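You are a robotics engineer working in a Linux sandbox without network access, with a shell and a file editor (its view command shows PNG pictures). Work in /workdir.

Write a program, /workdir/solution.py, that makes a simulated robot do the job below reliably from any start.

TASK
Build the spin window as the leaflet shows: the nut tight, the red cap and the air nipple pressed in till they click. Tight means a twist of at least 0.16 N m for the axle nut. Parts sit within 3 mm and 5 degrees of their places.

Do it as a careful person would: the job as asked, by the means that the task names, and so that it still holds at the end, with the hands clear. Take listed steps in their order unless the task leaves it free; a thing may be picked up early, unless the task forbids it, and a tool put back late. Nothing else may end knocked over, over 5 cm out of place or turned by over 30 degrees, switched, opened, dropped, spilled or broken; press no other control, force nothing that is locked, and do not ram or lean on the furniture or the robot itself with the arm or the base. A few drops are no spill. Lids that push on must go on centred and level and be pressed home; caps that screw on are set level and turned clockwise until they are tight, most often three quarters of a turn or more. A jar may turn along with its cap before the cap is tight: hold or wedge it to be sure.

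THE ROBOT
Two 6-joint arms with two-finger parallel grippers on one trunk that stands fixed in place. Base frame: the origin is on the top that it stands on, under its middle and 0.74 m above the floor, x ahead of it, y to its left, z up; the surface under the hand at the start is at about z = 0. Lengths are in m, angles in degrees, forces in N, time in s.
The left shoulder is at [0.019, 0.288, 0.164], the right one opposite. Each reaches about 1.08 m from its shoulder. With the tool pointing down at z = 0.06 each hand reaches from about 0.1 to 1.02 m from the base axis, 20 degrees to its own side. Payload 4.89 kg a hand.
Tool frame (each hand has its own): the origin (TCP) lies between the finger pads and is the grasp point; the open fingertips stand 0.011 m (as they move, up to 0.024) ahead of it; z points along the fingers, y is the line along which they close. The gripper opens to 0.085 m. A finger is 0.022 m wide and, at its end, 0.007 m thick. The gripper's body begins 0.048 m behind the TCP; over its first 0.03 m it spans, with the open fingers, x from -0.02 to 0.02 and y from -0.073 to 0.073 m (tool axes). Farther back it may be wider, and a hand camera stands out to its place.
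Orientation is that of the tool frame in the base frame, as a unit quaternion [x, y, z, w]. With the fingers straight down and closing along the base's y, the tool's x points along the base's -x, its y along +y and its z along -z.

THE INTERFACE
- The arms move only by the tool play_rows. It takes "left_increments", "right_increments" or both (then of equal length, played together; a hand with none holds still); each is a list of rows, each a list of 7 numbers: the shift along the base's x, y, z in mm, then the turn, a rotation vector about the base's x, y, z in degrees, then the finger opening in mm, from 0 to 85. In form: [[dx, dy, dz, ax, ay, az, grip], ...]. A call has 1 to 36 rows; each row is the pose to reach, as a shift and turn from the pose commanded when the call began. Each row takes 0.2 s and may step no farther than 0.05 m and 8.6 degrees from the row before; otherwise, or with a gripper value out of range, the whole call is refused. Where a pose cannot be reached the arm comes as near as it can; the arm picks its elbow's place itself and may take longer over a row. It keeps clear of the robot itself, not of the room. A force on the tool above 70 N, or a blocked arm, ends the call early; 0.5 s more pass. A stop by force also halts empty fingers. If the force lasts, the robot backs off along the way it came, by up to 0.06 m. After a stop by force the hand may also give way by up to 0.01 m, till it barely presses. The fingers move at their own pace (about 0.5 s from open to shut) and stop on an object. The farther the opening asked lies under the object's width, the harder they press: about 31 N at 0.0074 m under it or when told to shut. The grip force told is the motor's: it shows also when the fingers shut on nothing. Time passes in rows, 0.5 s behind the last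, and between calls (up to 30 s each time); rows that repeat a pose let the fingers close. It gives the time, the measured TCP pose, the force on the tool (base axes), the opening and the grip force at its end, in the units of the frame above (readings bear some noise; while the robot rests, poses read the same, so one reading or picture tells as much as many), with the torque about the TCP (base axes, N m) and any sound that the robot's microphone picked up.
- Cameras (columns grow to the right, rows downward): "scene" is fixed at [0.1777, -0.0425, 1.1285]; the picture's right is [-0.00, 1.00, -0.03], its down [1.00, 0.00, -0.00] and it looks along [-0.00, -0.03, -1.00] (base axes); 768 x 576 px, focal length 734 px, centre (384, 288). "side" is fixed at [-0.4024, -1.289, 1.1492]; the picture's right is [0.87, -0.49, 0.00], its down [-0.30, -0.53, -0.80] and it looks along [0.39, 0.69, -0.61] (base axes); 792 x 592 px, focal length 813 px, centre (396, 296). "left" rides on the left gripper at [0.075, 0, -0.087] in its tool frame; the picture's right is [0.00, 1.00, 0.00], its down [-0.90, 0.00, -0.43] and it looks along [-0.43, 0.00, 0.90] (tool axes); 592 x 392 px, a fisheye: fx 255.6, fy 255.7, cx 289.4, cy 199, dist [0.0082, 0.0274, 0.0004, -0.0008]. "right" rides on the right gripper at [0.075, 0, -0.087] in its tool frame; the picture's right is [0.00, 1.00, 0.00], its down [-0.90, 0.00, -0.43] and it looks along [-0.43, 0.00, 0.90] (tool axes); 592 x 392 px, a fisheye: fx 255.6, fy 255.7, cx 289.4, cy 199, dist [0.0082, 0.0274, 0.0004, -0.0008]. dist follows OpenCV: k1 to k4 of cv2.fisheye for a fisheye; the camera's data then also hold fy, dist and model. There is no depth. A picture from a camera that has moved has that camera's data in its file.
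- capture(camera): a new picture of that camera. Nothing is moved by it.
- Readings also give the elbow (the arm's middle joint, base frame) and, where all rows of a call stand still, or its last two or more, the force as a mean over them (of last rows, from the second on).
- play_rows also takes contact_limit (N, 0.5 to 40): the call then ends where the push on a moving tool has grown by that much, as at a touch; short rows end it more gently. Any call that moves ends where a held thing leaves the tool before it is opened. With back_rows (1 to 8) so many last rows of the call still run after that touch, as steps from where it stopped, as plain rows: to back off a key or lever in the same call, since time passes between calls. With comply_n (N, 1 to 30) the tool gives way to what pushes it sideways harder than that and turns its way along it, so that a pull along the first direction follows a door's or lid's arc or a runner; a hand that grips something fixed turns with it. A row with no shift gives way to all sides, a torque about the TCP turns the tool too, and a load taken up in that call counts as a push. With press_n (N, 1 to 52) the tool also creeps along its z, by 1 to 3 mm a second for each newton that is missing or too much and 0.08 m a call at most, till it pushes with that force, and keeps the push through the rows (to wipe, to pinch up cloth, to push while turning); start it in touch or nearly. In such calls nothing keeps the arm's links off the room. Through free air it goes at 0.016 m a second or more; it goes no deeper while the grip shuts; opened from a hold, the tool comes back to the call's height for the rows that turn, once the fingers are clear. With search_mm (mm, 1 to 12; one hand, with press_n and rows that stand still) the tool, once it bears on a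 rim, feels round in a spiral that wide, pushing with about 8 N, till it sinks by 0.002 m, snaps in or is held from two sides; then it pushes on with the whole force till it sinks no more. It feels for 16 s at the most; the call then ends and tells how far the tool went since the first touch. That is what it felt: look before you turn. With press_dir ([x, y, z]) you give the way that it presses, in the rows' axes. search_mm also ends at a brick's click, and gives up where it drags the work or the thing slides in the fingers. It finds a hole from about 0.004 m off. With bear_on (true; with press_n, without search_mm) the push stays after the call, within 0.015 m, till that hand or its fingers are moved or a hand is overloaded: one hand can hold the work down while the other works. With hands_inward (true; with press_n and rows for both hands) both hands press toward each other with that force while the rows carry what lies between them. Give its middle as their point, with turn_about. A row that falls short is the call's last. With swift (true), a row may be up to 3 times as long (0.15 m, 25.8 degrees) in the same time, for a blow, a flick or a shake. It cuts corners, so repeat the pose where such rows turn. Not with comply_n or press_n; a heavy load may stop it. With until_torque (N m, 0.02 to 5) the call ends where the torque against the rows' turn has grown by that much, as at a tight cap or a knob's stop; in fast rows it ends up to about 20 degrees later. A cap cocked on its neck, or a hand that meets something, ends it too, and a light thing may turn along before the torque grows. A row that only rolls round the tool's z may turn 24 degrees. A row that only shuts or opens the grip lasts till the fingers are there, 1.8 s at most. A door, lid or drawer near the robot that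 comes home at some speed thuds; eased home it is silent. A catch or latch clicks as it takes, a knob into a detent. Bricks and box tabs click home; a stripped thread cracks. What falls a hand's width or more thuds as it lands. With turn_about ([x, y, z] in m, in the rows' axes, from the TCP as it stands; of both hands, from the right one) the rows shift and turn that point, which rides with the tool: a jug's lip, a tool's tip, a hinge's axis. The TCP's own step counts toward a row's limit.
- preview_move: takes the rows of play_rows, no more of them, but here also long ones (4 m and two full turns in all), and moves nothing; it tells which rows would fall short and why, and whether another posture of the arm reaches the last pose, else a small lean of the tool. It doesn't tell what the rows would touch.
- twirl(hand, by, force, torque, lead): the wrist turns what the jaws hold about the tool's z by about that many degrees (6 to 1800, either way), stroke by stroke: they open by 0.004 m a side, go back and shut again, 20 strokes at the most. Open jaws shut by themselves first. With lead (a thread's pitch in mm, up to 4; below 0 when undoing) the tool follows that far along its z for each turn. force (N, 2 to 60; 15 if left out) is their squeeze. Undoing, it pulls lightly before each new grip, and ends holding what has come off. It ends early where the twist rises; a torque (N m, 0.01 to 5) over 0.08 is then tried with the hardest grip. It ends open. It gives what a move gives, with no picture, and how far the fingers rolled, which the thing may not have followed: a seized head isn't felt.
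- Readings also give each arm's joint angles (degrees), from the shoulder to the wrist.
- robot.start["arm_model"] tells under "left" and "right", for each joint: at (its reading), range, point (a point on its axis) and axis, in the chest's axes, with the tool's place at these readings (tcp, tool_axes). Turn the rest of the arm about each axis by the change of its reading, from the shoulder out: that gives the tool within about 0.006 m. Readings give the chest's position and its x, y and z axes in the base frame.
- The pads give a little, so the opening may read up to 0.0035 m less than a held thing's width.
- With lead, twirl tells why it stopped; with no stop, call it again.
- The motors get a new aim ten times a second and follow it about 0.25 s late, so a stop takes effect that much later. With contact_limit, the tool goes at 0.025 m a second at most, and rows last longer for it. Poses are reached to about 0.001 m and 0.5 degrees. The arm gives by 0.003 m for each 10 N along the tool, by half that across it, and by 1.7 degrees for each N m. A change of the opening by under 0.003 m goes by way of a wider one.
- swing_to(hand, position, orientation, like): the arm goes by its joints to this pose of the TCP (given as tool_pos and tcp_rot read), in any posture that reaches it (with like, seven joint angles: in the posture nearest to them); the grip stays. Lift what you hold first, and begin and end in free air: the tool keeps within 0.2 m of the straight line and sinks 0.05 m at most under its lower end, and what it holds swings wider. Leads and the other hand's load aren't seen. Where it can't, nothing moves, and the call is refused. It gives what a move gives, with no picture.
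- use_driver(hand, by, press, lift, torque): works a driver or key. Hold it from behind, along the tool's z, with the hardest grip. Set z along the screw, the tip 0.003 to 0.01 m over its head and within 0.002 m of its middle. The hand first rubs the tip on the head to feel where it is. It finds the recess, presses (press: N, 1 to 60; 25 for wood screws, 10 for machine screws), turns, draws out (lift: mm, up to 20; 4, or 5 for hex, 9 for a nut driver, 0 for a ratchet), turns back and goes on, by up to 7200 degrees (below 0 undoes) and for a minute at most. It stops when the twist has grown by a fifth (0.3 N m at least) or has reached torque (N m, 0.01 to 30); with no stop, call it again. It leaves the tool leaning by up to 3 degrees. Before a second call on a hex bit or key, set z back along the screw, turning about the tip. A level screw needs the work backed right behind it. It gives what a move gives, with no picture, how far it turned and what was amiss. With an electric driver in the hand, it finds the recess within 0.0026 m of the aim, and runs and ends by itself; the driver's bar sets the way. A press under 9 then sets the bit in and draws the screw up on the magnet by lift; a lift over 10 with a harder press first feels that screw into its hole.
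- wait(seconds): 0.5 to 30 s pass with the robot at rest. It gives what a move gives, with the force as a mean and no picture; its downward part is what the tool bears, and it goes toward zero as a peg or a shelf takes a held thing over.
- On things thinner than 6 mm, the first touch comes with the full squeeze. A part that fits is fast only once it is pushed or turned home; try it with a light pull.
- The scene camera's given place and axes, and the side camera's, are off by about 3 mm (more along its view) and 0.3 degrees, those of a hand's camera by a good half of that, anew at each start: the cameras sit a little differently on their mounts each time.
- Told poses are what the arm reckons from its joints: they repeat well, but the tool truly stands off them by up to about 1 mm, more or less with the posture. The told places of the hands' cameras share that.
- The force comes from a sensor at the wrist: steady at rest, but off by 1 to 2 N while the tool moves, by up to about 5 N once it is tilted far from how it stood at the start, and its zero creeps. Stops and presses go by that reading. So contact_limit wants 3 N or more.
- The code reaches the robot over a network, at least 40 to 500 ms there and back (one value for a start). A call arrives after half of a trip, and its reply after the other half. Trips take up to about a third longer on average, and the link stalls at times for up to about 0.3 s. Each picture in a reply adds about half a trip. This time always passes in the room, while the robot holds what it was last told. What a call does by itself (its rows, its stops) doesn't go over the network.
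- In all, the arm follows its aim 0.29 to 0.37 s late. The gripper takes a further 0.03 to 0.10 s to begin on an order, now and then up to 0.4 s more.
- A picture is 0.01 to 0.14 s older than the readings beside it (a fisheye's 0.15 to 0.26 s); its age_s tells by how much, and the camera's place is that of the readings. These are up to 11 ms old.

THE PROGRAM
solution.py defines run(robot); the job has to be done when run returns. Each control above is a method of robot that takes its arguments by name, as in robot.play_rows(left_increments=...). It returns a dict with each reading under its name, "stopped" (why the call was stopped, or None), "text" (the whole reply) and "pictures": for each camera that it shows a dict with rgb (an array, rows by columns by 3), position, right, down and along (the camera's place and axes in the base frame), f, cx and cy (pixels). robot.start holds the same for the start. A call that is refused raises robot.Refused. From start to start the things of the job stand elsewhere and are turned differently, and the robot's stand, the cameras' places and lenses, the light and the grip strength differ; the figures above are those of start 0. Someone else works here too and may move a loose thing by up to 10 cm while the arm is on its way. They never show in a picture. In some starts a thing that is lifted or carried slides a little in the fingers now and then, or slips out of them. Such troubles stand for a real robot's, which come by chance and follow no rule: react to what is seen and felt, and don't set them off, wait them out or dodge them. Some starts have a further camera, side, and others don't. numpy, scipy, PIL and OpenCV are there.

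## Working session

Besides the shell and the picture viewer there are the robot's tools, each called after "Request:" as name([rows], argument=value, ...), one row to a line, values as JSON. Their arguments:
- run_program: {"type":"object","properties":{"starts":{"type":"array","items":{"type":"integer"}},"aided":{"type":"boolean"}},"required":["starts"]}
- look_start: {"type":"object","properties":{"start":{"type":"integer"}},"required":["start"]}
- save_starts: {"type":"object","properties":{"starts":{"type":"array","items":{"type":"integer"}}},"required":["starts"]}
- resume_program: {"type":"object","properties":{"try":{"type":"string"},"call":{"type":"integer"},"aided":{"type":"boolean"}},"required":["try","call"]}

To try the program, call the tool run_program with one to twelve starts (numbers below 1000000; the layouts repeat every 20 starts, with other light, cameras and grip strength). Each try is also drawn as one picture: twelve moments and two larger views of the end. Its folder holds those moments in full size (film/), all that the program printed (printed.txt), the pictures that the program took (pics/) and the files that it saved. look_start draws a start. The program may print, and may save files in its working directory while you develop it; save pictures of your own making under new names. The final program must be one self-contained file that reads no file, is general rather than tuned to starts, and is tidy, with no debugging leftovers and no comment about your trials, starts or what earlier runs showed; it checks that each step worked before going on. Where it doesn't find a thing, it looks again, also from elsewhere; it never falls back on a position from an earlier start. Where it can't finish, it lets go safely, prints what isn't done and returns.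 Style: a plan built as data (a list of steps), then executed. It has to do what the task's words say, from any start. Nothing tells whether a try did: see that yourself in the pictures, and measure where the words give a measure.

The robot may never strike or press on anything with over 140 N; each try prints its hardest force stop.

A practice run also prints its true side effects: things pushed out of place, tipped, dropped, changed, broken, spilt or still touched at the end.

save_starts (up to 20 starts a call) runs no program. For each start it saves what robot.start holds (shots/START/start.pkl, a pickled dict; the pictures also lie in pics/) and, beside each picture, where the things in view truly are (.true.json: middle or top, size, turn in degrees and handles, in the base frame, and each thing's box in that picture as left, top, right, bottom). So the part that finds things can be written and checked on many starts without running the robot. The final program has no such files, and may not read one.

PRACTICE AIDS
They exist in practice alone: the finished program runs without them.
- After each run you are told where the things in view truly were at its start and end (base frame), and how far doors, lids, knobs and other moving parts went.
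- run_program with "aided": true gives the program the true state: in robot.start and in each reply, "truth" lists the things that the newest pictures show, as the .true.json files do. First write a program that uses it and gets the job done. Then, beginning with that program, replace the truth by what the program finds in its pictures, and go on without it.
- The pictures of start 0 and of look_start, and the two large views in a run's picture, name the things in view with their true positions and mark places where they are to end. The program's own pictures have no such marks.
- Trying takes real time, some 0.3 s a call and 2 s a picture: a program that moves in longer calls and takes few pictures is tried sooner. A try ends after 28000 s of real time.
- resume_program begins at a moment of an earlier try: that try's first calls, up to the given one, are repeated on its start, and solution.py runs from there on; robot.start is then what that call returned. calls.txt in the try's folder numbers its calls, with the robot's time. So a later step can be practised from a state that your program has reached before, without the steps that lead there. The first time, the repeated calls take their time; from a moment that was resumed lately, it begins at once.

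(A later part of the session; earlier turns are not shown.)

Request:
run_program(starts=[40,42,44,45,46,47,48,49,50,51,52,58], aided=true)

```text
start 40: the program ran to its end; ended at 512 s after 398 calls; force stops 0; side effects: none; picture: runs/012_start40/film.png
truly, at the start (base frame, m): window housing middle [0.272, -0.034, 0.036], turned -167.0 degrees; motor stator middle [0.089, 0.082, 0.007], turned -155.0 degrees; ball bearing middle [0.185, 0.125, 0.018], turned -90.0 degrees; bearing spacer middle [0.255, 0.125, 0.02], turned -90.0 degrees; ball bearing middle [0.185, 0.188, 0.018], turned -90.0 degrees; rotor middle [0.295, 0.363, 0.027], turned 38.0 degrees; glass disc middle [0.319, -0.247, 0.022], turned -93.0 degrees; guard ring middle [0.242, -0.45, 0.02], turned -124.0 degrees; axle nut middle [0.183, -0.2, 0.024], turned 44.0 degrees; hub cap middle [0.056, -0.16, 0.009], turned -66.0 degrees; air nipple middle [0.062, -0.061, 0.021], turned -80.0 degrees; blue t-shirt middle [0.519, -0.443, 0.044], its own corners (two of the hem, then the upper outer ends) [[0.518, -0.32, 0.002], [0.526, -0.462, 0.001], [0.423, -0.342, 0.001], [0.576, -0.372, 0.001]], the middle of its top edge [0.485, -0.58, 0.005], 13% lying open; leaflet middle [0.557, -0.079, 0.133], turned -86.0 degrees; grey t-shirt middle [0.514, 0.352, 0.054], its own corners (two of the hem, then the upper outer ends) [[0.485, 0.264, 0.002], [0.503, 0.312, 0.001], [0.576, 0.249, 0.017], [0.557, 0.279, 0.005]], the middle of its top edge [0.519, 0.381, 0.098], 10% lying open; glass board middle [0.265, -0.322, 0.01], turned -93.0 degrees; motor board middle [0.255, 0.185, 0.011], turned -90.0 degrees
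truly, at the end (base frame, m): window housing middle [0.272, -0.033, 0.036], turned -167.0 degrees; motor stator middle [0.291, -0.028, 0.019], turned 149.0 degrees; ball bearing middle [0.292, -0.028, 0.032], turned -60.0 degrees; bearing spacer middle [0.292, -0.028, 0.042], turned -90.0 degrees; ball bearing middle [0.292, -0.028, 0.052], turned -74.0 degrees; rotor middle [0.292, -0.029, 0.04], turned -6.0 degrees; glass disc middle [0.292, -0.029, 0.066], turned -138.0 degrees; guard ring middle [0.242, -0.45, 0.02], turned -124.0 degrees; axle nut middle [0.292, -0.028, 0.072], turned -8.0 degrees; hub cap middle [0.292, -0.028, 0.086], turned -82.0 degrees; air nipple middle [0.062, -0.061, 0.021], turned -80.0 degrees; motor board middle [0.255, 0.185, 0.011], turned -90.0 degrees; leaflet middle [0.557, -0.079, 0.133], turned -86.0 degrees; glass board middle [0.265, -0.322, 0.01], turned -93.0 degrees; grey t-shirt middle [0.514, 0.352, 0.054], its own corners (two of the hem, then the upper outer ends) [[0.485, 0.264, 0.002], [0.503, 0.312, 0.001], [0.576, 0.249, 0.017], [0.557, 0.279, 0.005]], the middle of its top edge [0.519, 0.381, 0.098], 10% lying open
bearing spacer: not seated
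guard ring: no hand can reach the guard ring
guard ring: no hand can reach the guard ring
Not done: guard ring, air nipple

start 42: the program ran to its end; ended at 349 s after 289 calls; force stops 0; side effects: none; picture: runs/012_start42/film.png
truly, at the start (base frame, m): window housing middle [0.23, -0.018, 0.036], turned 1.0 degrees; motor stator middle [0.188, 0.133, 0.007], turned -4.0 degrees; ball bearing middle [0.28, 0.132, 0.018], turned -92.0 degrees; bearing spacer middle [0.35, 0.13, 0.02], turned -92.0 degrees; ball bearing middle [0.282, 0.195, 0.018], turned -92.0 degrees; rotor middle [0.322, 0.265, 0.035], turned -68.0 degrees; glass disc middle [0.405, -0.242, 0.022], turned -90.0 degrees; guard ring middle [0.396, -0.462, 0.02], turned 54.0 degrees; axle nut middle [0.31, -0.199, 0.024], turned -56.0 degrees; hub cap middle [0.212, -0.33, 0.009], turned -102.0 degrees; air nipple middle [0.418, 0.091, 0.029], turned -108.0 degrees; blue t-shirt middle [0.619, -0.443, 0.044], its own corners (two of the hem, then the upper outer ends) [[0.618, -0.32, 0.002], [0.626, -0.462, 0.001], [0.523, -0.341, 0.001], [0.676, -0.371, 0.001]], the middle of its top edge [0.585, -0.579, 0.005], 13% lying open; grey t-shirt middle [0.614, 0.352, 0.054], its own corners (two of the hem, then the upper outer ends) [[0.585, 0.264, 0.002], [0.603, 0.312, 0.001], [0.675, 0.249, 0.017], [0.657, 0.28, 0.005]], the middle of its top edge [0.619, 0.382, 0.098], 10% lying open; leaflet middle [0.636, -0.029, 0.133], turned -97.0 degrees; glass board middle [0.355, -0.32, 0.01], turned -90.0 degrees; collet board middle [0.545, 0.325, 0.709], turned -90.0 degrees
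truly, at the end (base frame, m): window housing middle [0.23, -0.018, 0.036], turned 1.0 degrees; motor stator middle [0.21, -0.018, 0.019], turned -24.0 degrees; ball bearing middle [0.28, 0.132, 0.018], turned -92.0 degrees; bearing spacer middle [0.21, -0.018, 0.042], turned -79.0 degrees; ball bearing middle [0.21, -0.018, 0.032], turned -168.0 degrees; rotor middle [0.322, 0.265, 0.035], turned -68.0 degrees; glass disc middle [0.405, -0.242, 0.022], turned -90.0 degrees; guard ring middle [0.396, -0.462, 0.02], turned 54.0 degrees; axle nut middle [0.31, -0.199, 0.024], turned -56.0 degrees; hub cap middle [0.212, -0.33, 0.009], turned -102.0 degrees; air nipple middle [0.417, 0.09, 0.029], turned -108.0 degrees; glass board middle [0.355, -0.32, 0.01], turned -90.0 degrees; motor board middle [0.351, 0.19, 0.011], turned -92.0 degrees
bearing spacer: the bearing spacer could not be lined up
bearing spacer: the bearing spacer was not found
Not done: bearing spacer, ball bearing, rotor, glass disc, axle nut, hub cap, guard ring, air nipple

start 44: the program ran to its end; ended at 367 s after 288 calls; force stops 0; side effects: none; picture: runs/012_start44/film.png
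truly, at the start (base frame, m): window housing middle [0.332, -0.049, 0.036], turned 96.0 degrees; motor stator middle [0.192, 0.172, 0.007], turned -5.0 degrees; ball bearing middle [0.285, 0.125, 0.018], turned -90.0 degrees; bearing spacer middle [0.355, 0.125, 0.02], turned -90.0 degrees; ball bearing middle [0.285, 0.188, 0.018], turned -90.0 degrees; rotor middle [0.484, 0.095, 0.032], turned 173.0 degrees; glass disc middle [0.339, -0.269, 0.018], turned 109.0 degrees; guard ring middle [0.402, -0.427, 0.02], turned -80.0 degrees; axle nut middle [0.181, -0.257, 0.016], turned 22.0 degrees; hub cap middle [0.46, -0.054, 0.009], turned -108.0 degrees; air nipple middle [0.226, 0.116, 0.021], turned -41.0 degrees; blue t-shirt middle [0.619, -0.443, 0.044], its own corners (two of the hem, then the upper outer ends) [[0.618, -0.32, 0.002], [0.626, -0.462, 0.001], [0.523, -0.341, 0.001], [0.676, -0.371, 0.001]], the middle of its top edge [0.585, -0.579, 0.005], 13% lying open; grey t-shirt middle [0.614, 0.352, 0.054], its own corners (two of the hem, then the upper outer ends) [[0.585, 0.264, 0.002], [0.603, 0.312, 0.001], [0.675, 0.249, 0.017], [0.657, 0.28, 0.005]], the middle of its top edge [0.619, 0.382, 0.098], 10% lying open; glass board middle [0.355, -0.32, 0.01], turned -90.0 degrees; collet board middle [0.545, 0.325, 0.709], turned -90.0 degrees; medium collet middle [0.549, 0.283, 0.731], turned -90.0 degrees
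truly, at the end (base frame, m): window housing middle [0.332, -0.049, 0.036], turned 96.0 degrees; motor stator middle [0.335, -0.069, 0.019], turned -20.0 degrees; ball bearing middle [0.285, 0.125, 0.018], turned -90.0 degrees; bearing spacer middle [0.3, -0.038, 0.022], turned -100.0 degrees; ball bearing middle [0.334, -0.069, 0.032], turned -151.0 degrees; rotor middle [0.484, 0.094, 0.032], turned 173.0 degrees; glass disc middle [0.339, -0.269, 0.018], turned 109.0 degrees; guard ring middle [0.402, -0.427, 0.02], turned -80.0 degrees; axle nut middle [0.181, -0.257, 0.016], turned 22.0 degrees; hub cap middle [0.46, -0.054, 0.009], turned -108.0 degrees; air nipple middle [0.226, 0.116, 0.021], turned -41.0 degrees; glass board middle [0.355, -0.32, 0.01], turned -90.0 degrees; motor board middle [0.355, 0.185, 0.011], turned -90.0 degrees
bearing spacer: the bearing spacer could not be lined up
bearing spacer: the bearing spacer was not found
Not done: bearing spacer, ball bearing, rotor, glass disc, axle nut, hub cap, guard ring, air nipple

start 45: the program ran to its end; ended at 539 s after 387 calls; force stops 0; side effects: none; picture: runs/012_start45/film.png
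truly, at the start (base frame, m): window housing middle [0.283, -0.086, 0.036], turned -20.0 degrees; motor stator middle [0.082, 0.132, 0.007], turned -21.0 degrees; ball bearing middle [0.181, 0.078, 0.018], turned -92.0 degrees; bearing spacer middle [0.251, 0.075, 0.02], turned -92.0 degrees; ball bearing middle [0.184, 0.141, 0.018], turned -92.0 degrees; rotor middle [0.385, 0.096, 0.033], turned -107.0 degrees; glass disc middle [0.304, -0.303, 0.022], turned -94.0 degrees; guard ring middle [0.231, -0.465, 0.02], turned -92.0 degrees; axle nut middle [0.109, -0.107, 0.016], turned 1.0 degrees; hub cap middle [0.212, -0.255, 0.017], turned -58.0 degrees; air nipple middle [0.314, 0.097, 0.029], turned 20.0 degrees; grey t-shirt middle [0.514, 0.302, 0.054], its own corners (two of the hem, then the upper outer ends) [[0.485, 0.214, 0.002], [0.503, 0.262, 0.001], [0.575, 0.199, 0.017], [0.557, 0.23, 0.005]], the middle of its top edge [0.519, 0.332, 0.098], 10% lying open; leaflet middle [0.549, -0.082, 0.133], turned -95.0 degrees; blue t-shirt middle [0.519, -0.493, 0.044], its own corners (two of the hem, then the upper outer ends) [[0.518, -0.37, 0.002], [0.526, -0.512, 0.001], [0.423, -0.391, 0.001], [0.576, -0.421, 0.001]], the middle of its top edge [0.485, -0.63, 0.005], 13% lying open; motor board middle [0.253, 0.135, 0.011], turned -92.0 degrees
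truly, at the end (base frame, m): window housing middle [0.282, -0.086, 0.036], turned -20.0 degrees; motor stator middle [0.264, -0.079, 0.019], turned -51.0 degrees; ball bearing middle [0.263, -0.079, 0.052], turned -91.0 degrees; bearing spacer middle [0.263, -0.079, 0.042], turned -78.0 degrees; ball bearing middle [0.263, -0.079, 0.032], turned -77.0 degrees; rotor middle [0.263, -0.079, 0.04], turned -167.0 degrees; glass disc middle [0.263, -0.079, 0.066], turned -124.0 degrees; guard ring middle [0.231, -0.465, 0.02], turned -92.0 degrees; axle nut middle [0.263, -0.079, 0.072], turned -55.0 degrees; hub cap middle [0.263, -0.079, 0.086], turned -13.0 degrees; air nipple middle [0.314, 0.097, 0.029], turned 20.0 degrees; motor board middle [0.253, 0.135, 0.011], turned -92.0 degrees; leaflet middle [0.549, -0.082, 0.133], turned -95.0 degrees; glass board middle [0.249, -0.377, 0.01], turned -94.0 degrees
bearing spacer: not seated
guard ring: no hand can reach the guard ring
guard ring: no hand can reach the guard ring
Not done: guard ring, air nipple

start 46: the program ran to its end; ended at 717 s after 464 calls; force stops 0; side effects: none; picture: runs/012_start46/film.png
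truly, at the start (base frame, m): window housing middle [0.34, 0.061, 0.036], turned -87.0 degrees; motor stator middle [0.367, 0.423, 0.007], turned 66.0 degrees; ball bearing middle [0.285, 0.225, 0.018], turned -90.0 degrees; bearing spacer middle [0.355, 0.225, 0.02], turned -90.0 degrees; ball bearing middle [0.285, 0.288, 0.018], turned -90.0 degrees; rotor middle [0.208, 0.086, 0.027], turned 24.0 degrees; glass disc middle [0.167, -0.25, 0.012], turned 63.0 degrees; guard ring middle [0.351, -0.349, 0.02], turned -115.0 degrees; axle nut middle [0.493, 0.045, 0.016], turned 99.0 degrees; hub cap middle [0.23, -0.071, 0.014], turned -89.0 degrees; air nipple middle [0.169, 0.213, 0.021], turned 43.0 degrees; grey t-shirt middle [0.614, 0.452, 0.054], its own corners (two of the hem, then the upper outer ends) [[0.585, 0.364, 0.002], [0.603, 0.412, 0.001], [0.676, 0.349, 0.017], [0.657, 0.379, 0.005]], the middle of its top edge [0.619, 0.481, 0.098], 10% lying open; leaflet middle [0.648, 0.062, 0.133], turned -96.0 degrees; motor board middle [0.355, 0.285, 0.011], turned -90.0 degrees; glass board middle [0.328, -0.229, 0.01], turned -94.0 degrees; blue t-shirt middle [0.619, -0.343, 0.044], its own corners (two of the hem, then the upper outer ends) [[0.618, -0.22, 0.002], [0.626, -0.362, 0.001], [0.523, -0.242, 0.001], [0.676, -0.272, 0.001]], the middle of its top edge [0.585, -0.48, 0.005], 13% lying open
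truly, at the end (base frame, m): window housing middle [0.339, 0.061, 0.036], turned -87.0 degrees; motor stator middle [0.338, 0.081, 0.019], turned 112.0 degrees; ball bearing middle [0.338, 0.081, 0.032], turned -90.0 degrees; bearing spacer middle [0.338, 0.081, 0.042], turned 45.0 degrees; ball bearing middle [0.338, 0.081, 0.052], turned -135.0 degrees; rotor middle [0.338, 0.081, 0.04], turned 25.0 degrees; glass disc middle [0.338, 0.081, 0.066], turned 171.0 degrees; guard ring middle [0.338, 0.081, 0.054], turned 95.0 degrees; axle nut middle [0.338, 0.081, 0.072], turned 90.0 degrees; hub cap middle [0.338, 0.081, 0.086], turned 179.0 degrees; air nipple middle [0.344, -0.013, 0.041], turned 135.0 degrees; glass board middle [0.328, -0.229, 0.01], turned -94.0 degrees; leaflet middle [0.648, 0.062, 0.133], turned -96.0 degrees; motor board middle [0.355, 0.285, 0.011], turned -90.0 degrees; blue t-shirt middle [0.619, -0.343, 0.044], its own corners (two of the hem, then the upper outer ends) [[0.618, -0.22, 0.002], [0.626, -0.362, 0.001], [0.523, -0.242, 0.001], [0.676, -0.272, 0.001]], the middle of its top edge [0.585, -0.48, 0.005], 13% lying open
bearing spacer: not seated
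The spin window is built.

start 47: the program ran to its end; ended at 299 s after 252 calls; force stops 0; side effects: sw housing is still touched; picture: runs/012_start47/film.png
truly, at the start (base frame, m): window housing middle [0.327, 0.014, 0.036], turned -26.0 degrees; motor stator middle [0.174, 0.316, 0.012], turned 50.0 degrees; ball bearing middle [0.235, 0.175, 0.018], turned -90.0 degrees; bearing spacer middle [0.305, 0.175, 0.02], turned -90.0 degrees; ball bearing middle [0.235, 0.238, 0.018], turned -90.0 degrees; rotor middle [0.299, 0.403, 0.027], turned 58.0 degrees; glass disc middle [0.36, -0.186, 0.022], turned -96.0 degrees; guard ring middle [0.256, -0.35, 0.02], turned 119.0 degrees; axle nut middle [0.175, -0.18, 0.016], turned -123.0 degrees; hub cap middle [0.173, -0.116, 0.009], turned -154.0 degrees; air nipple middle [0.424, 0.166, 0.029], turned 120.0 degrees; leaflet middle [0.582, -0.001, 0.133], turned -89.0 degrees; grey t-shirt middle [0.564, 0.402, 0.054], its own corners (two of the hem, then the upper outer ends) [[0.535, 0.314, 0.002], [0.553, 0.362, 0.001], [0.626, 0.299, 0.017], [0.607, 0.329, 0.005]], the middle of its top edge [0.569, 0.431, 0.098], 10% lying open; blue t-shirt middle [0.569, -0.393, 0.044], its own corners (two of the hem, then the upper outer ends) [[0.568, -0.27, 0.002], [0.576, -0.412, 0.001], [0.473, -0.292, 0.001], [0.626, -0.322, 0.001]], the middle of its top edge [0.535, -0.53, 0.005], 13% lying open; glass board middle [0.302, -0.258, 0.01], turned -96.0 degrees
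truly, at the end (base frame, m): window housing middle [0.327, 0.014, 0.036], turned -26.0 degrees; motor stator middle [0.309, 0.023, 0.019], turned -70.0 degrees; ball bearing middle [0.309, 0.023, 0.032], turned 0.0 degrees; bearing spacer middle [0.273, -0.002, 0.018], turned -73.0 degrees; ball bearing middle [0.235, 0.237, 0.018], turned -90.0 degrees; rotor middle [0.299, 0.403, 0.027], turned 58.0 degrees; glass disc middle [0.36, -0.186, 0.022], turned -96.0 degrees; guard ring middle [0.256, -0.35, 0.02], turned 119.0 degrees; axle nut middle [0.175, -0.18, 0.016], turned -123.0 degrees; hub cap middle [0.173, -0.116, 0.009], turned -154.0 degrees; air nipple middle [0.424, 0.165, 0.029], turned 120.0 degrees; motor board middle [0.305, 0.234, 0.011], turned -90.0 degrees; glass board middle [0.302, -0.258, 0.01], turned -96.0 degrees; leaflet middle [0.582, -0.001, 0.133], turned -89.0 degrees
bearing spacer: the bearing spacer could not be lined up
bearing spacer: the right arm did not arrive (out of reach)
Not done: bearing spacer, ball bearing, rotor, glass disc, axle nut, hub cap, guard ring, air nipple

start 48: the program ran to its end; ended at 533 s after 377 calls; force stops 0; side effects: none; picture: runs/012_start48/film.png
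truly, at the start (base frame, m): window housing middle [0.235, -0.05, 0.036], turned -90.0 degrees; motor stator middle [0.106, 0.051, 0.007], turned 127.0 degrees; ball bearing middle [0.185, 0.125, 0.018], turned -90.0 degrees; bearing spacer middle [0.255, 0.125, 0.02], turned -90.0 degrees; ball bearing middle [0.185, 0.188, 0.018], turned -90.0 degrees; rotor middle [0.139, 0.3, 0.032], turned -18.0 degrees; glass disc middle [0.172, -0.312, 0.016], turned 85.0 degrees; guard ring middle [0.306, -0.408, 0.02], turned -94.0 degrees; axle nut middle [0.395, 0.001, 0.016], turned -54.0 degrees; hub cap middle [0.122, -0.106, 0.009], turned -144.0 degrees; air nipple middle [0.41, 0.216, 0.021], turned -122.0 degrees; leaflet middle [0.556, -0.046, 0.133], turned -85.0 degrees; grey t-shirt middle [0.514, 0.352, 0.054], its own corners (two of the hem, then the upper outer ends) [[0.485, 0.264, 0.002], [0.503, 0.312, 0.001], [0.576, 0.249, 0.017], [0.557, 0.279, 0.005]], the middle of its top edge [0.519, 0.381, 0.098], 10% lying open; blue t-shirt middle [0.519, -0.443, 0.044], its own corners (two of the hem, then the upper outer ends) [[0.518, -0.32, 0.002], [0.526, -0.462, 0.001], [0.423, -0.342, 0.001], [0.576, -0.372, 0.001]], the middle of its top edge [0.485, -0.58, 0.005], 13% lying open; glass board middle [0.271, -0.341, 0.01], turned -94.0 degrees; motor board middle [0.255, 0.185, 0.011], turned -90.0 degrees
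truly, at the end (base frame, m): window housing middle [0.235, -0.05, 0.036], turned -90.0 degrees; motor stator middle [0.235, -0.03, 0.019], turned -72.0 degrees; ball bearing middle [0.235, -0.03, 0.032], turned -75.0 degrees; bearing spacer middle [0.235, -0.03, 0.042], turned 0.0 degrees; ball bearing middle [0.235, -0.03, 0.052], turned -75.0 degrees; rotor middle [0.139, 0.3, 0.032], turned -18.0 degrees; glass disc middle [0.172, -0.312, 0.016], turned 85.0 degrees; guard ring middle [0.306, -0.408, 0.02], turned -94.0 degrees; axle nut middle [0.395, 0.001, 0.016], turned -54.0 degrees; hub cap middle [0.122, -0.106, 0.009], turned -144.0 degrees; air nipple middle [0.41, 0.216, 0.021], turned -122.0 degrees; blue t-shirt middle [0.519, -0.443, 0.044], its own corners (two of the hem, then the upper outer ends) [[0.518, -0.32, 0.002], [0.526, -0.462, 0.001], [0.423, -0.342, 0.001], [0.576, -0.372, 0.001]], the middle of its top edge [0.485, -0.58, 0.005], 13% lying open; glass board middle [0.271, -0.341, 0.01], turned -94.0 degrees; leaflet middle [0.556, -0.046, 0.133], turned -85.0 degrees; end mill board middle [0.445, -0.395, 0.717], turned -90.0 degrees
motor stator: the motor stator is not in the fingers
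bearing spacer: not seated
rotor: no hand can reach the rotor
rotor: no hand can reach the rotor
Not done: rotor, glass disc, axle nut, hub cap, guard ring, air nipple

start 49: the program ran to its end; ended at 658 s after 485 calls; force stops 0; side effects: none; picture: runs/012_start49/film.png
truly, at the start (base frame, m): window housing middle [0.307, 0.039, 0.036], turned -2.0 degrees; motor stator middle [0.206, 0.345, 0.015], turned 78.0 degrees; ball bearing middle [0.223, 0.228, 0.018], turned -91.0 degrees; bearing spacer middle [0.293, 0.226, 0.02], turned -91.0 degrees; ball bearing middle [0.224, 0.291, 0.018], turned -91.0 degrees; rotor middle [0.406, 0.168, 0.032], turned -116.0 degrees; glass disc middle [0.348, -0.125, 0.022], turned -82.0 degrees; guard ring middle [0.325, -0.29, 0.02], turned -166.0 degrees; axle nut middle [0.44, 0.021, 0.016], turned 124.0 degrees; hub cap middle [0.147, -0.006, 0.009], turned -33.0 degrees; air nipple middle [0.17, 0.118, 0.021], turned 3.0 degrees; leaflet middle [0.583, 0.088, 0.133], turned -90.0 degrees; grey t-shirt middle [0.564, 0.452, 0.054], its own corners (two of the hem, then the upper outer ends) [[0.535, 0.364, 0.002], [0.553, 0.412, 0.001], [0.626, 0.349, 0.017], [0.607, 0.379, 0.005]], the middle of its top edge [0.569, 0.481, 0.098], 10% lying open; blue t-shirt middle [0.569, -0.343, 0.044], its own corners (two of the hem, then the upper outer ends) [[0.568, -0.22, 0.002], [0.576, -0.362, 0.001], [0.473, -0.242, 0.001], [0.626, -0.272, 0.001]], the middle of its top edge [0.535, -0.48, 0.005], 13% lying open; glass board middle [0.309, -0.21, 0.01], turned -82.0 degrees; motor board middle [0.294, 0.286, 0.011], turned -91.0 degrees
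truly, at the end (base frame, m): window housing middle [0.306, 0.039, 0.036], turned -2.0 degrees; motor stator middle [0.286, 0.04, 0.019], turned 19.0 degrees; ball bearing middle [0.286, 0.039, 0.032], turned -89.0 degrees; bearing spacer middle [0.287, 0.039, 0.042], turned -17.0 degrees; ball bearing middle [0.286, 0.039, 0.052], turned 119.0 degrees; rotor middle [0.286, 0.039, 0.04], turned -100.0 degrees; glass disc middle [0.286, 0.039, 0.066], turned -113.0 degrees; guard ring middle [0.286, 0.039, 0.054], turned 164.0 degrees; axle nut middle [0.286, 0.039, 0.072], turned 174.0 degrees; hub cap middle [0.286, 0.039, 0.086], turned -63.0 degrees; air nipple middle [0.38, 0.037, 0.041], turned 90.0 degrees; leaflet middle [0.583, 0.088, 0.133], turned -90.0 degrees; glass board middle [0.309, -0.21, 0.01], turned -82.0 degrees; motor board middle [0.294, 0.286, 0.011], turned -91.0 degrees; blue t-shirt middle [0.569, -0.343, 0.044], its own corners (two of the hem, then the upper outer ends) [[0.568, -0.22, 0.002], [0.576, -0.362, 0.001], [0.473, -0.242, 0.001], [0.626, -0.272, 0.001]], the middle of its top edge [0.535, -0.48, 0.005], 13% lying open
bearing spacer: not seated
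air nipple: the air nipple did not click in
The spin window is built.

start 50: the program ran to its end; ended at 398 s after 333 calls; force stops 0; side effects: none; picture: runs/012_start50/film.png
truly, at the start (base frame, m): window housing middle [0.321, -0.101, 0.036], turned 88.0 degrees; motor stator middle [0.347, 0.221, 0.015], turned 26.0 degrees; ball bearing middle [0.299, 0.064, 0.018], turned -87.0 degrees; bearing spacer middle [0.369, 0.068, 0.02], turned -87.0 degrees; ball bearing middle [0.296, 0.127, 0.018], turned -87.0 degrees; rotor middle [0.214, 0.198, 0.027], turned -171.0 degrees; glass disc middle [0.246, -0.446, 0.016], turned 96.0 degrees; guard ring middle [0.395, -0.437, 0.02], turned -90.0 degrees; axle nut middle [0.438, -0.312, 0.024], turned 171.0 degrees; hub cap middle [0.148, -0.247, 0.009], turned -18.0 degrees; air nipple middle [0.445, -0.019, 0.021], turned -154.0 degrees; leaflet middle [0.653, -0.126, 0.133], turned -87.0 degrees; blue t-shirt middle [0.619, -0.493, 0.044], its own corners (two of the hem, then the upper outer ends) [[0.618, -0.37, 0.002], [0.626, -0.512, 0.001], [0.523, -0.391, 0.001], [0.676, -0.421, 0.001]], the middle of its top edge [0.585, -0.629, 0.005], 13% lying open; glass board middle [0.355, -0.373, 0.01], turned -90.0 degrees; setting block middle [0.541, 0.015, 0.767], turned -90.0 degrees; grey t-shirt middle [0.614, 0.302, 0.054], its own corners (two of the hem, then the upper outer ends) [[0.585, 0.214, 0.002], [0.603, 0.262, 0.001], [0.675, 0.199, 0.017], [0.657, 0.23, 0.005]], the middle of its top edge [0.619, 0.332, 0.098], 10% lying open
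truly, at the end (base frame, m): window housing middle [0.321, -0.101, 0.036], turned 88.0 degrees; motor stator middle [0.321, -0.121, 0.019], turned -44.0 degrees; ball bearing middle [0.32, -0.121, 0.052], turned -59.0 degrees; bearing spacer middle [0.321, -0.12, 0.042], turned -58.0 degrees; ball bearing middle [0.321, -0.12, 0.032], turned -88.0 degrees; rotor middle [0.321, -0.121, 0.04], turned -141.0 degrees; glass disc middle [0.246, -0.446, 0.016], turned 96.0 degrees; guard ring middle [0.395, -0.437, 0.02], turned -90.0 degrees; axle nut middle [0.438, -0.312, 0.024], turned 171.0 degrees; hub cap middle [0.148, -0.247, 0.009], turned -18.0 degrees; air nipple middle [0.445, -0.019, 0.021], turned -154.0 degrees; motor board middle [0.366, 0.128, 0.011], turned -87.0 degrees; glass board middle [0.355, -0.373, 0.01], turned -90.0 degrees; leaflet middle [0.653, -0.126, 0.133], turned -87.0 degrees
bearing spacer: not seated
glass disc: no hand can reach the glass disc
glass disc: no hand can reach the glass disc
Not done: glass disc, axle nut, hub cap, guard ring, air nipple

start 51: the program ran to its end; ended at 698 s after 442 calls; force stops 0; side effects: none; picture: runs/012_start51/film.png
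truly, at the start (base frame, m): window housing middle [0.292, -0.004, 0.036], turned -161.0 degrees; motor stator middle [0.228, 0.389, 0.007], turned 113.0 degrees; ball bearing middle [0.243, 0.199, 0.018], turned -95.0 degrees; bearing spacer middle [0.313, 0.193, 0.02], turned -95.0 degrees; ball bearing middle [0.248, 0.262, 0.018], turned -95.0 degrees; rotor middle [0.126, 0.185, 0.027], turned 169.0 degrees; glass disc middle [0.366, -0.186, 0.022], turned -90.0 degrees; guard ring middle [0.346, -0.37, 0.02], turned -23.0 degrees; axle nut middle [0.2, -0.317, 0.024], turned 0.0 degrees; hub cap middle [0.15, -0.149, 0.009], turned -44.0 degrees; air nipple middle [0.341, 0.344, 0.029], turned -69.0 degrees; leaflet middle [0.592, 0.008, 0.133], turned -93.0 degrees; grey t-shirt middle [0.564, 0.402, 0.054], its own corners (two of the hem, then the upper outer ends) [[0.535, 0.314, 0.002], [0.553, 0.362, 0.001], [0.626, 0.299, 0.017], [0.607, 0.329, 0.005]], the middle of its top edge [0.569, 0.431, 0.098], 10% lying open; blue t-shirt middle [0.569, -0.393, 0.044], its own corners (two of the hem, then the upper outer ends) [[0.568, -0.27, 0.002], [0.576, -0.412, 0.001], [0.473, -0.292, 0.001], [0.626, -0.322, 0.001]], the middle of its top edge [0.535, -0.53, 0.005], 13% lying open; glass board middle [0.316, -0.264, 0.01], turned -90.0 degrees; motor board middle [0.318, 0.253, 0.011], turned -95.0 degrees
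truly, at the end (base frame, m): window housing middle [0.292, -0.004, 0.036], turned -161.0 degrees; motor stator middle [0.311, 0.002, 0.019], turned 67.0 degrees; ball bearing middle [0.311, 0.002, 0.052], turned -39.0 degrees; bearing spacer middle [0.311, 0.002, 0.042], turned -39.0 degrees; ball bearing middle [0.311, 0.002, 0.032], turned -39.0 degrees; rotor middle [0.311, 0.002, 0.04], turned -173.0 degrees; glass disc middle [0.312, 0.002, 0.066], turned -42.0 degrees; guard ring middle [0.311, 0.002, 0.054], turned 157.0 degrees; axle nut middle [0.311, 0.002, 0.072], turned 34.0 degrees; hub cap middle [0.311, 0.002, 0.086], turned -58.0 degrees; air nipple middle [0.222, -0.028, 0.041], turned -59.0 degrees; glass board middle [0.316, -0.264, 0.01], turned -90.0 degrees; motor board middle [0.318, 0.253, 0.011], turned -95.0 degrees; leaflet middle [0.592, 0.008, 0.133], turned -93.0 degrees
The spin window is built.

start 52: the program ran to its end; ended at 119 s after 90 calls; force stops 0; side effects: none; picture: runs/012_start52/film.png
truly, at the start (base frame, m): window housing middle [0.312, 0.058, 0.036], turned 154.0 degrees; motor stator middle [0.296, 0.432, 0.007], turned 23.0 degrees; ball bearing middle [0.235, 0.225, 0.018], turned -90.0 degrees; bearing spacer middle [0.305, 0.225, 0.02], turned -90.0 degrees; ball bearing middle [0.235, 0.288, 0.018], turned -90.0 degrees; rotor middle [0.415, 0.379, 0.033], turned -139.0 degrees; glass disc middle [0.179, -0.284, 0.016], turned -13.0 degrees; guard ring middle [0.345, -0.253, 0.02], turned -94.0 degrees; axle nut middle [0.116, 0.131, 0.016], turned -124.0 degrees; hub cap middle [0.172, -0.111, 0.014], turned 56.0 degrees; air nipple middle [0.151, 0.226, 0.021], turned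 137.0 degrees; leaflet middle [0.589, 0.031, 0.133], turned -90.0 degrees; grey t-shirt middle [0.564, 0.452, 0.054], its own corners (two of the hem, then the upper outer ends) [[0.535, 0.364, 0.002], [0.553, 0.412, 0.001], [0.626, 0.349, 0.017], [0.607, 0.379, 0.005]], the middle of its top edge [0.569, 0.481, 0.098], 10% lying open; motor board middle [0.305, 0.285, 0.011], turned -90.0 degrees; glass board middle [0.3, -0.227, 0.01], turned -92.0 degrees
truly, at the end (base frame, m): window housing middle [0.312, 0.058, 0.036], turned 154.0 degrees; motor stator middle [0.296, 0.432, 0.007], turned 23.0 degrees; ball bearing middle [0.235, 0.225, 0.018], turned -90.0 degrees; bearing spacer middle [0.305, 0.225, 0.02], turned -90.0 degrees; ball bearing middle [0.235, 0.288, 0.018], turned -90.0 degrees; rotor middle [0.415, 0.379, 0.033], turned -139.0 degrees; glass disc middle [0.179, -0.284, 0.016], turned -13.0 degrees; guard ring middle [0.345, -0.253, 0.02], turned -94.0 degrees; axle nut middle [0.116, 0.131, 0.016], turned -124.0 degrees; hub cap middle [0.172, -0.111, 0.014], turned 56.0 degrees; air nipple middle [0.151, 0.226, 0.021], turned 137.0 degrees; leaflet middle [0.589, 0.031, 0.133], turned -90.0 degrees; motor board middle [0.305, 0.285, 0.011], turned -90.0 degrees; glass board middle [0.3, -0.227, 0.01], turned -92.0 degrees
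motor stator: no hand can reach the motor stator
motor stator: no hand can reach the motor stator
Not done: motor stator, ball bearing, bearing spacer, ball bearing, rotor, glass disc, axle nut, hub cap, guard ring, air nipple

start 58: the program ran to its end; ended at 567 s after 443 calls; force stops 0; side effects: none; picture: runs/012_start58/film.png
truly, at the start (base frame, m): window housing middle [0.249, -0.063, 0.036], turned -7.0 degrees; motor stator middle [0.459, 0.158, 0.007], turned 158.0 degrees; ball bearing middle [0.235, 0.075, 0.018], turned -90.0 degrees; bearing spacer middle [0.305, 0.075, 0.02], turned -90.0 degrees; ball bearing middle [0.235, 0.138, 0.018], turned -90.0 degrees; rotor middle [0.204, 0.239, 0.033], turned -144.0 degrees; glass disc middle [0.355, -0.292, 0.022], turned -90.0 degrees; guard ring middle [0.332, -0.468, 0.02], turned -105.0 degrees; axle nut middle [0.19, -0.242, 0.024], turned 123.0 degrees; hub cap middle [0.205, -0.436, 0.017], turned 44.0 degrees; air nipple middle [0.405, -0.133, 0.021], turned -92.0 degrees; blue t-shirt middle [0.569, -0.493, 0.044], its own corners (two of the hem, then the upper outer ends) [[0.568, -0.37, 0.002], [0.576, -0.512, 0.001], [0.473, -0.391, 0.001], [0.626, -0.421, 0.001]], the middle of its top edge [0.535, -0.629, 0.005], 13% lying open; leaflet middle [0.586, -0.105, 0.133], turned -94.0 degrees; grey t-shirt middle [0.564, 0.302, 0.054], its own corners (two of the hem, then the upper outer ends) [[0.535, 0.214, 0.002], [0.553, 0.262, 0.001], [0.625, 0.199, 0.017], [0.607, 0.23, 0.005]], the middle of its top edge [0.569, 0.332, 0.098], 10% lying open; glass board middle [0.305, -0.37, 0.01], turned -90.0 degrees; motor board middle [0.305, 0.135, 0.011],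 turned -90.0 degrees
truly, at the end (base frame, m): window housing middle [0.248, -0.062, 0.036], turned -7.0 degrees; motor stator middle [0.228, -0.06, 0.019], turned 82.0 degrees; ball bearing middle [0.228, -0.06, 0.032], turned -48.0 degrees; bearing spacer middle [0.228, -0.06, 0.042], turned -62.0 degrees; ball bearing middle [0.228, -0.06, 0.052], turned -71.0 degrees; rotor middle [0.228, -0.06, 0.04], turned -103.0 degrees; glass disc middle [0.228, -0.06, 0.066], turned -31.0 degrees; guard ring middle [0.228, -0.059, 0.054], turned -90.0 degrees; axle nut middle [0.228, -0.06, 0.072], turned 157.0 degrees; hub cap middle [0.228, -0.06, 0.086], turned 44.0 degrees; air nipple middle [0.321, -0.071, 0.041], turned -118.0 degrees; motor board middle [0.305, 0.135, 0.011], turned -90.0 degrees; leaflet middle [0.586, -0.105, 0.133], turned -94.0 degrees; glass board middle [0.305, -0.37, 0.01], turned -90.0 degrees; grey t-shirt middle [0.564, 0.302, 0.054], its own corners (two of the hem, then the upper outer ends) [[0.535, 0.214, 0.002], [0.553, 0.262, 0.001], [0.625, 0.199, 0.017], [0.607, 0.23, 0.005]], the middle of its top edge [0.569, 0.332, 0.098], 10% lying open
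bearing spacer: not seated
The spin window is built.
```

```bash
cd /workdir; ls; ls src my; wc -l src/*; ls runs | tail -15; cat my/build.sh
```

```text
my
pics
runs
shots
solution.py
src
start0
my:
base0.py
build.sh
cam.py
data.py
gt.pkl
h.png
hm.py
hm2.py
leaf.png
m0.png
m1.png
m2.png
m3.png
m4.png
mkcache.py
mkgt.py
mounts.pkl
o.png
o2.png
t1.py
t10.py
t11.py
t12.py
t13.py
t2.py
t3.py
t4.py
t5.py
t6.py
t7.py
t8.py
t9.py
truth.py
vis.py

src:
a_head.py
b_shapes.py
c_vision.py
c_w_find.py
d_motion.py
dev_collect.py
dev_rec.py
dev_run.py
e_bench.py
f_pick.py
g_build.py
h_plan.py
  121 src/a_head.py
  198 src/b_shapes.py
  238 src/c_vision.py
   98 src/c_w_find.py
  186 src/d_motion.py
   35 src/dev_collect.py
   47 src/dev_rec.py
   37 src/dev_run.py
  114 src/e_bench.py
  131 src/f_pick.py
  168 src/g_build.py
   42 src/h_plan.py
 1415 total
010_start33
011_start41
011_start43
012_start40
012_start42
012_start44
012_start45
012_start46
012_start47
012_start48
012_start49
012_start50
012_start51
012_start52
012_start58
#!/bin/bash
# build.sh dev | final
cd /workdir
if [ "$1" = final ]; then cat src/[a-h]_*.py | grep -v '# dev$' > solution.py; else cat src/[a-h]_*.py src/dev_rec.py src/dev_run.py $2 > solution.py; fi
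python -m pyflakes solution.py 2>/dev/null; python -c "import solution" && wc -l solution.py
```

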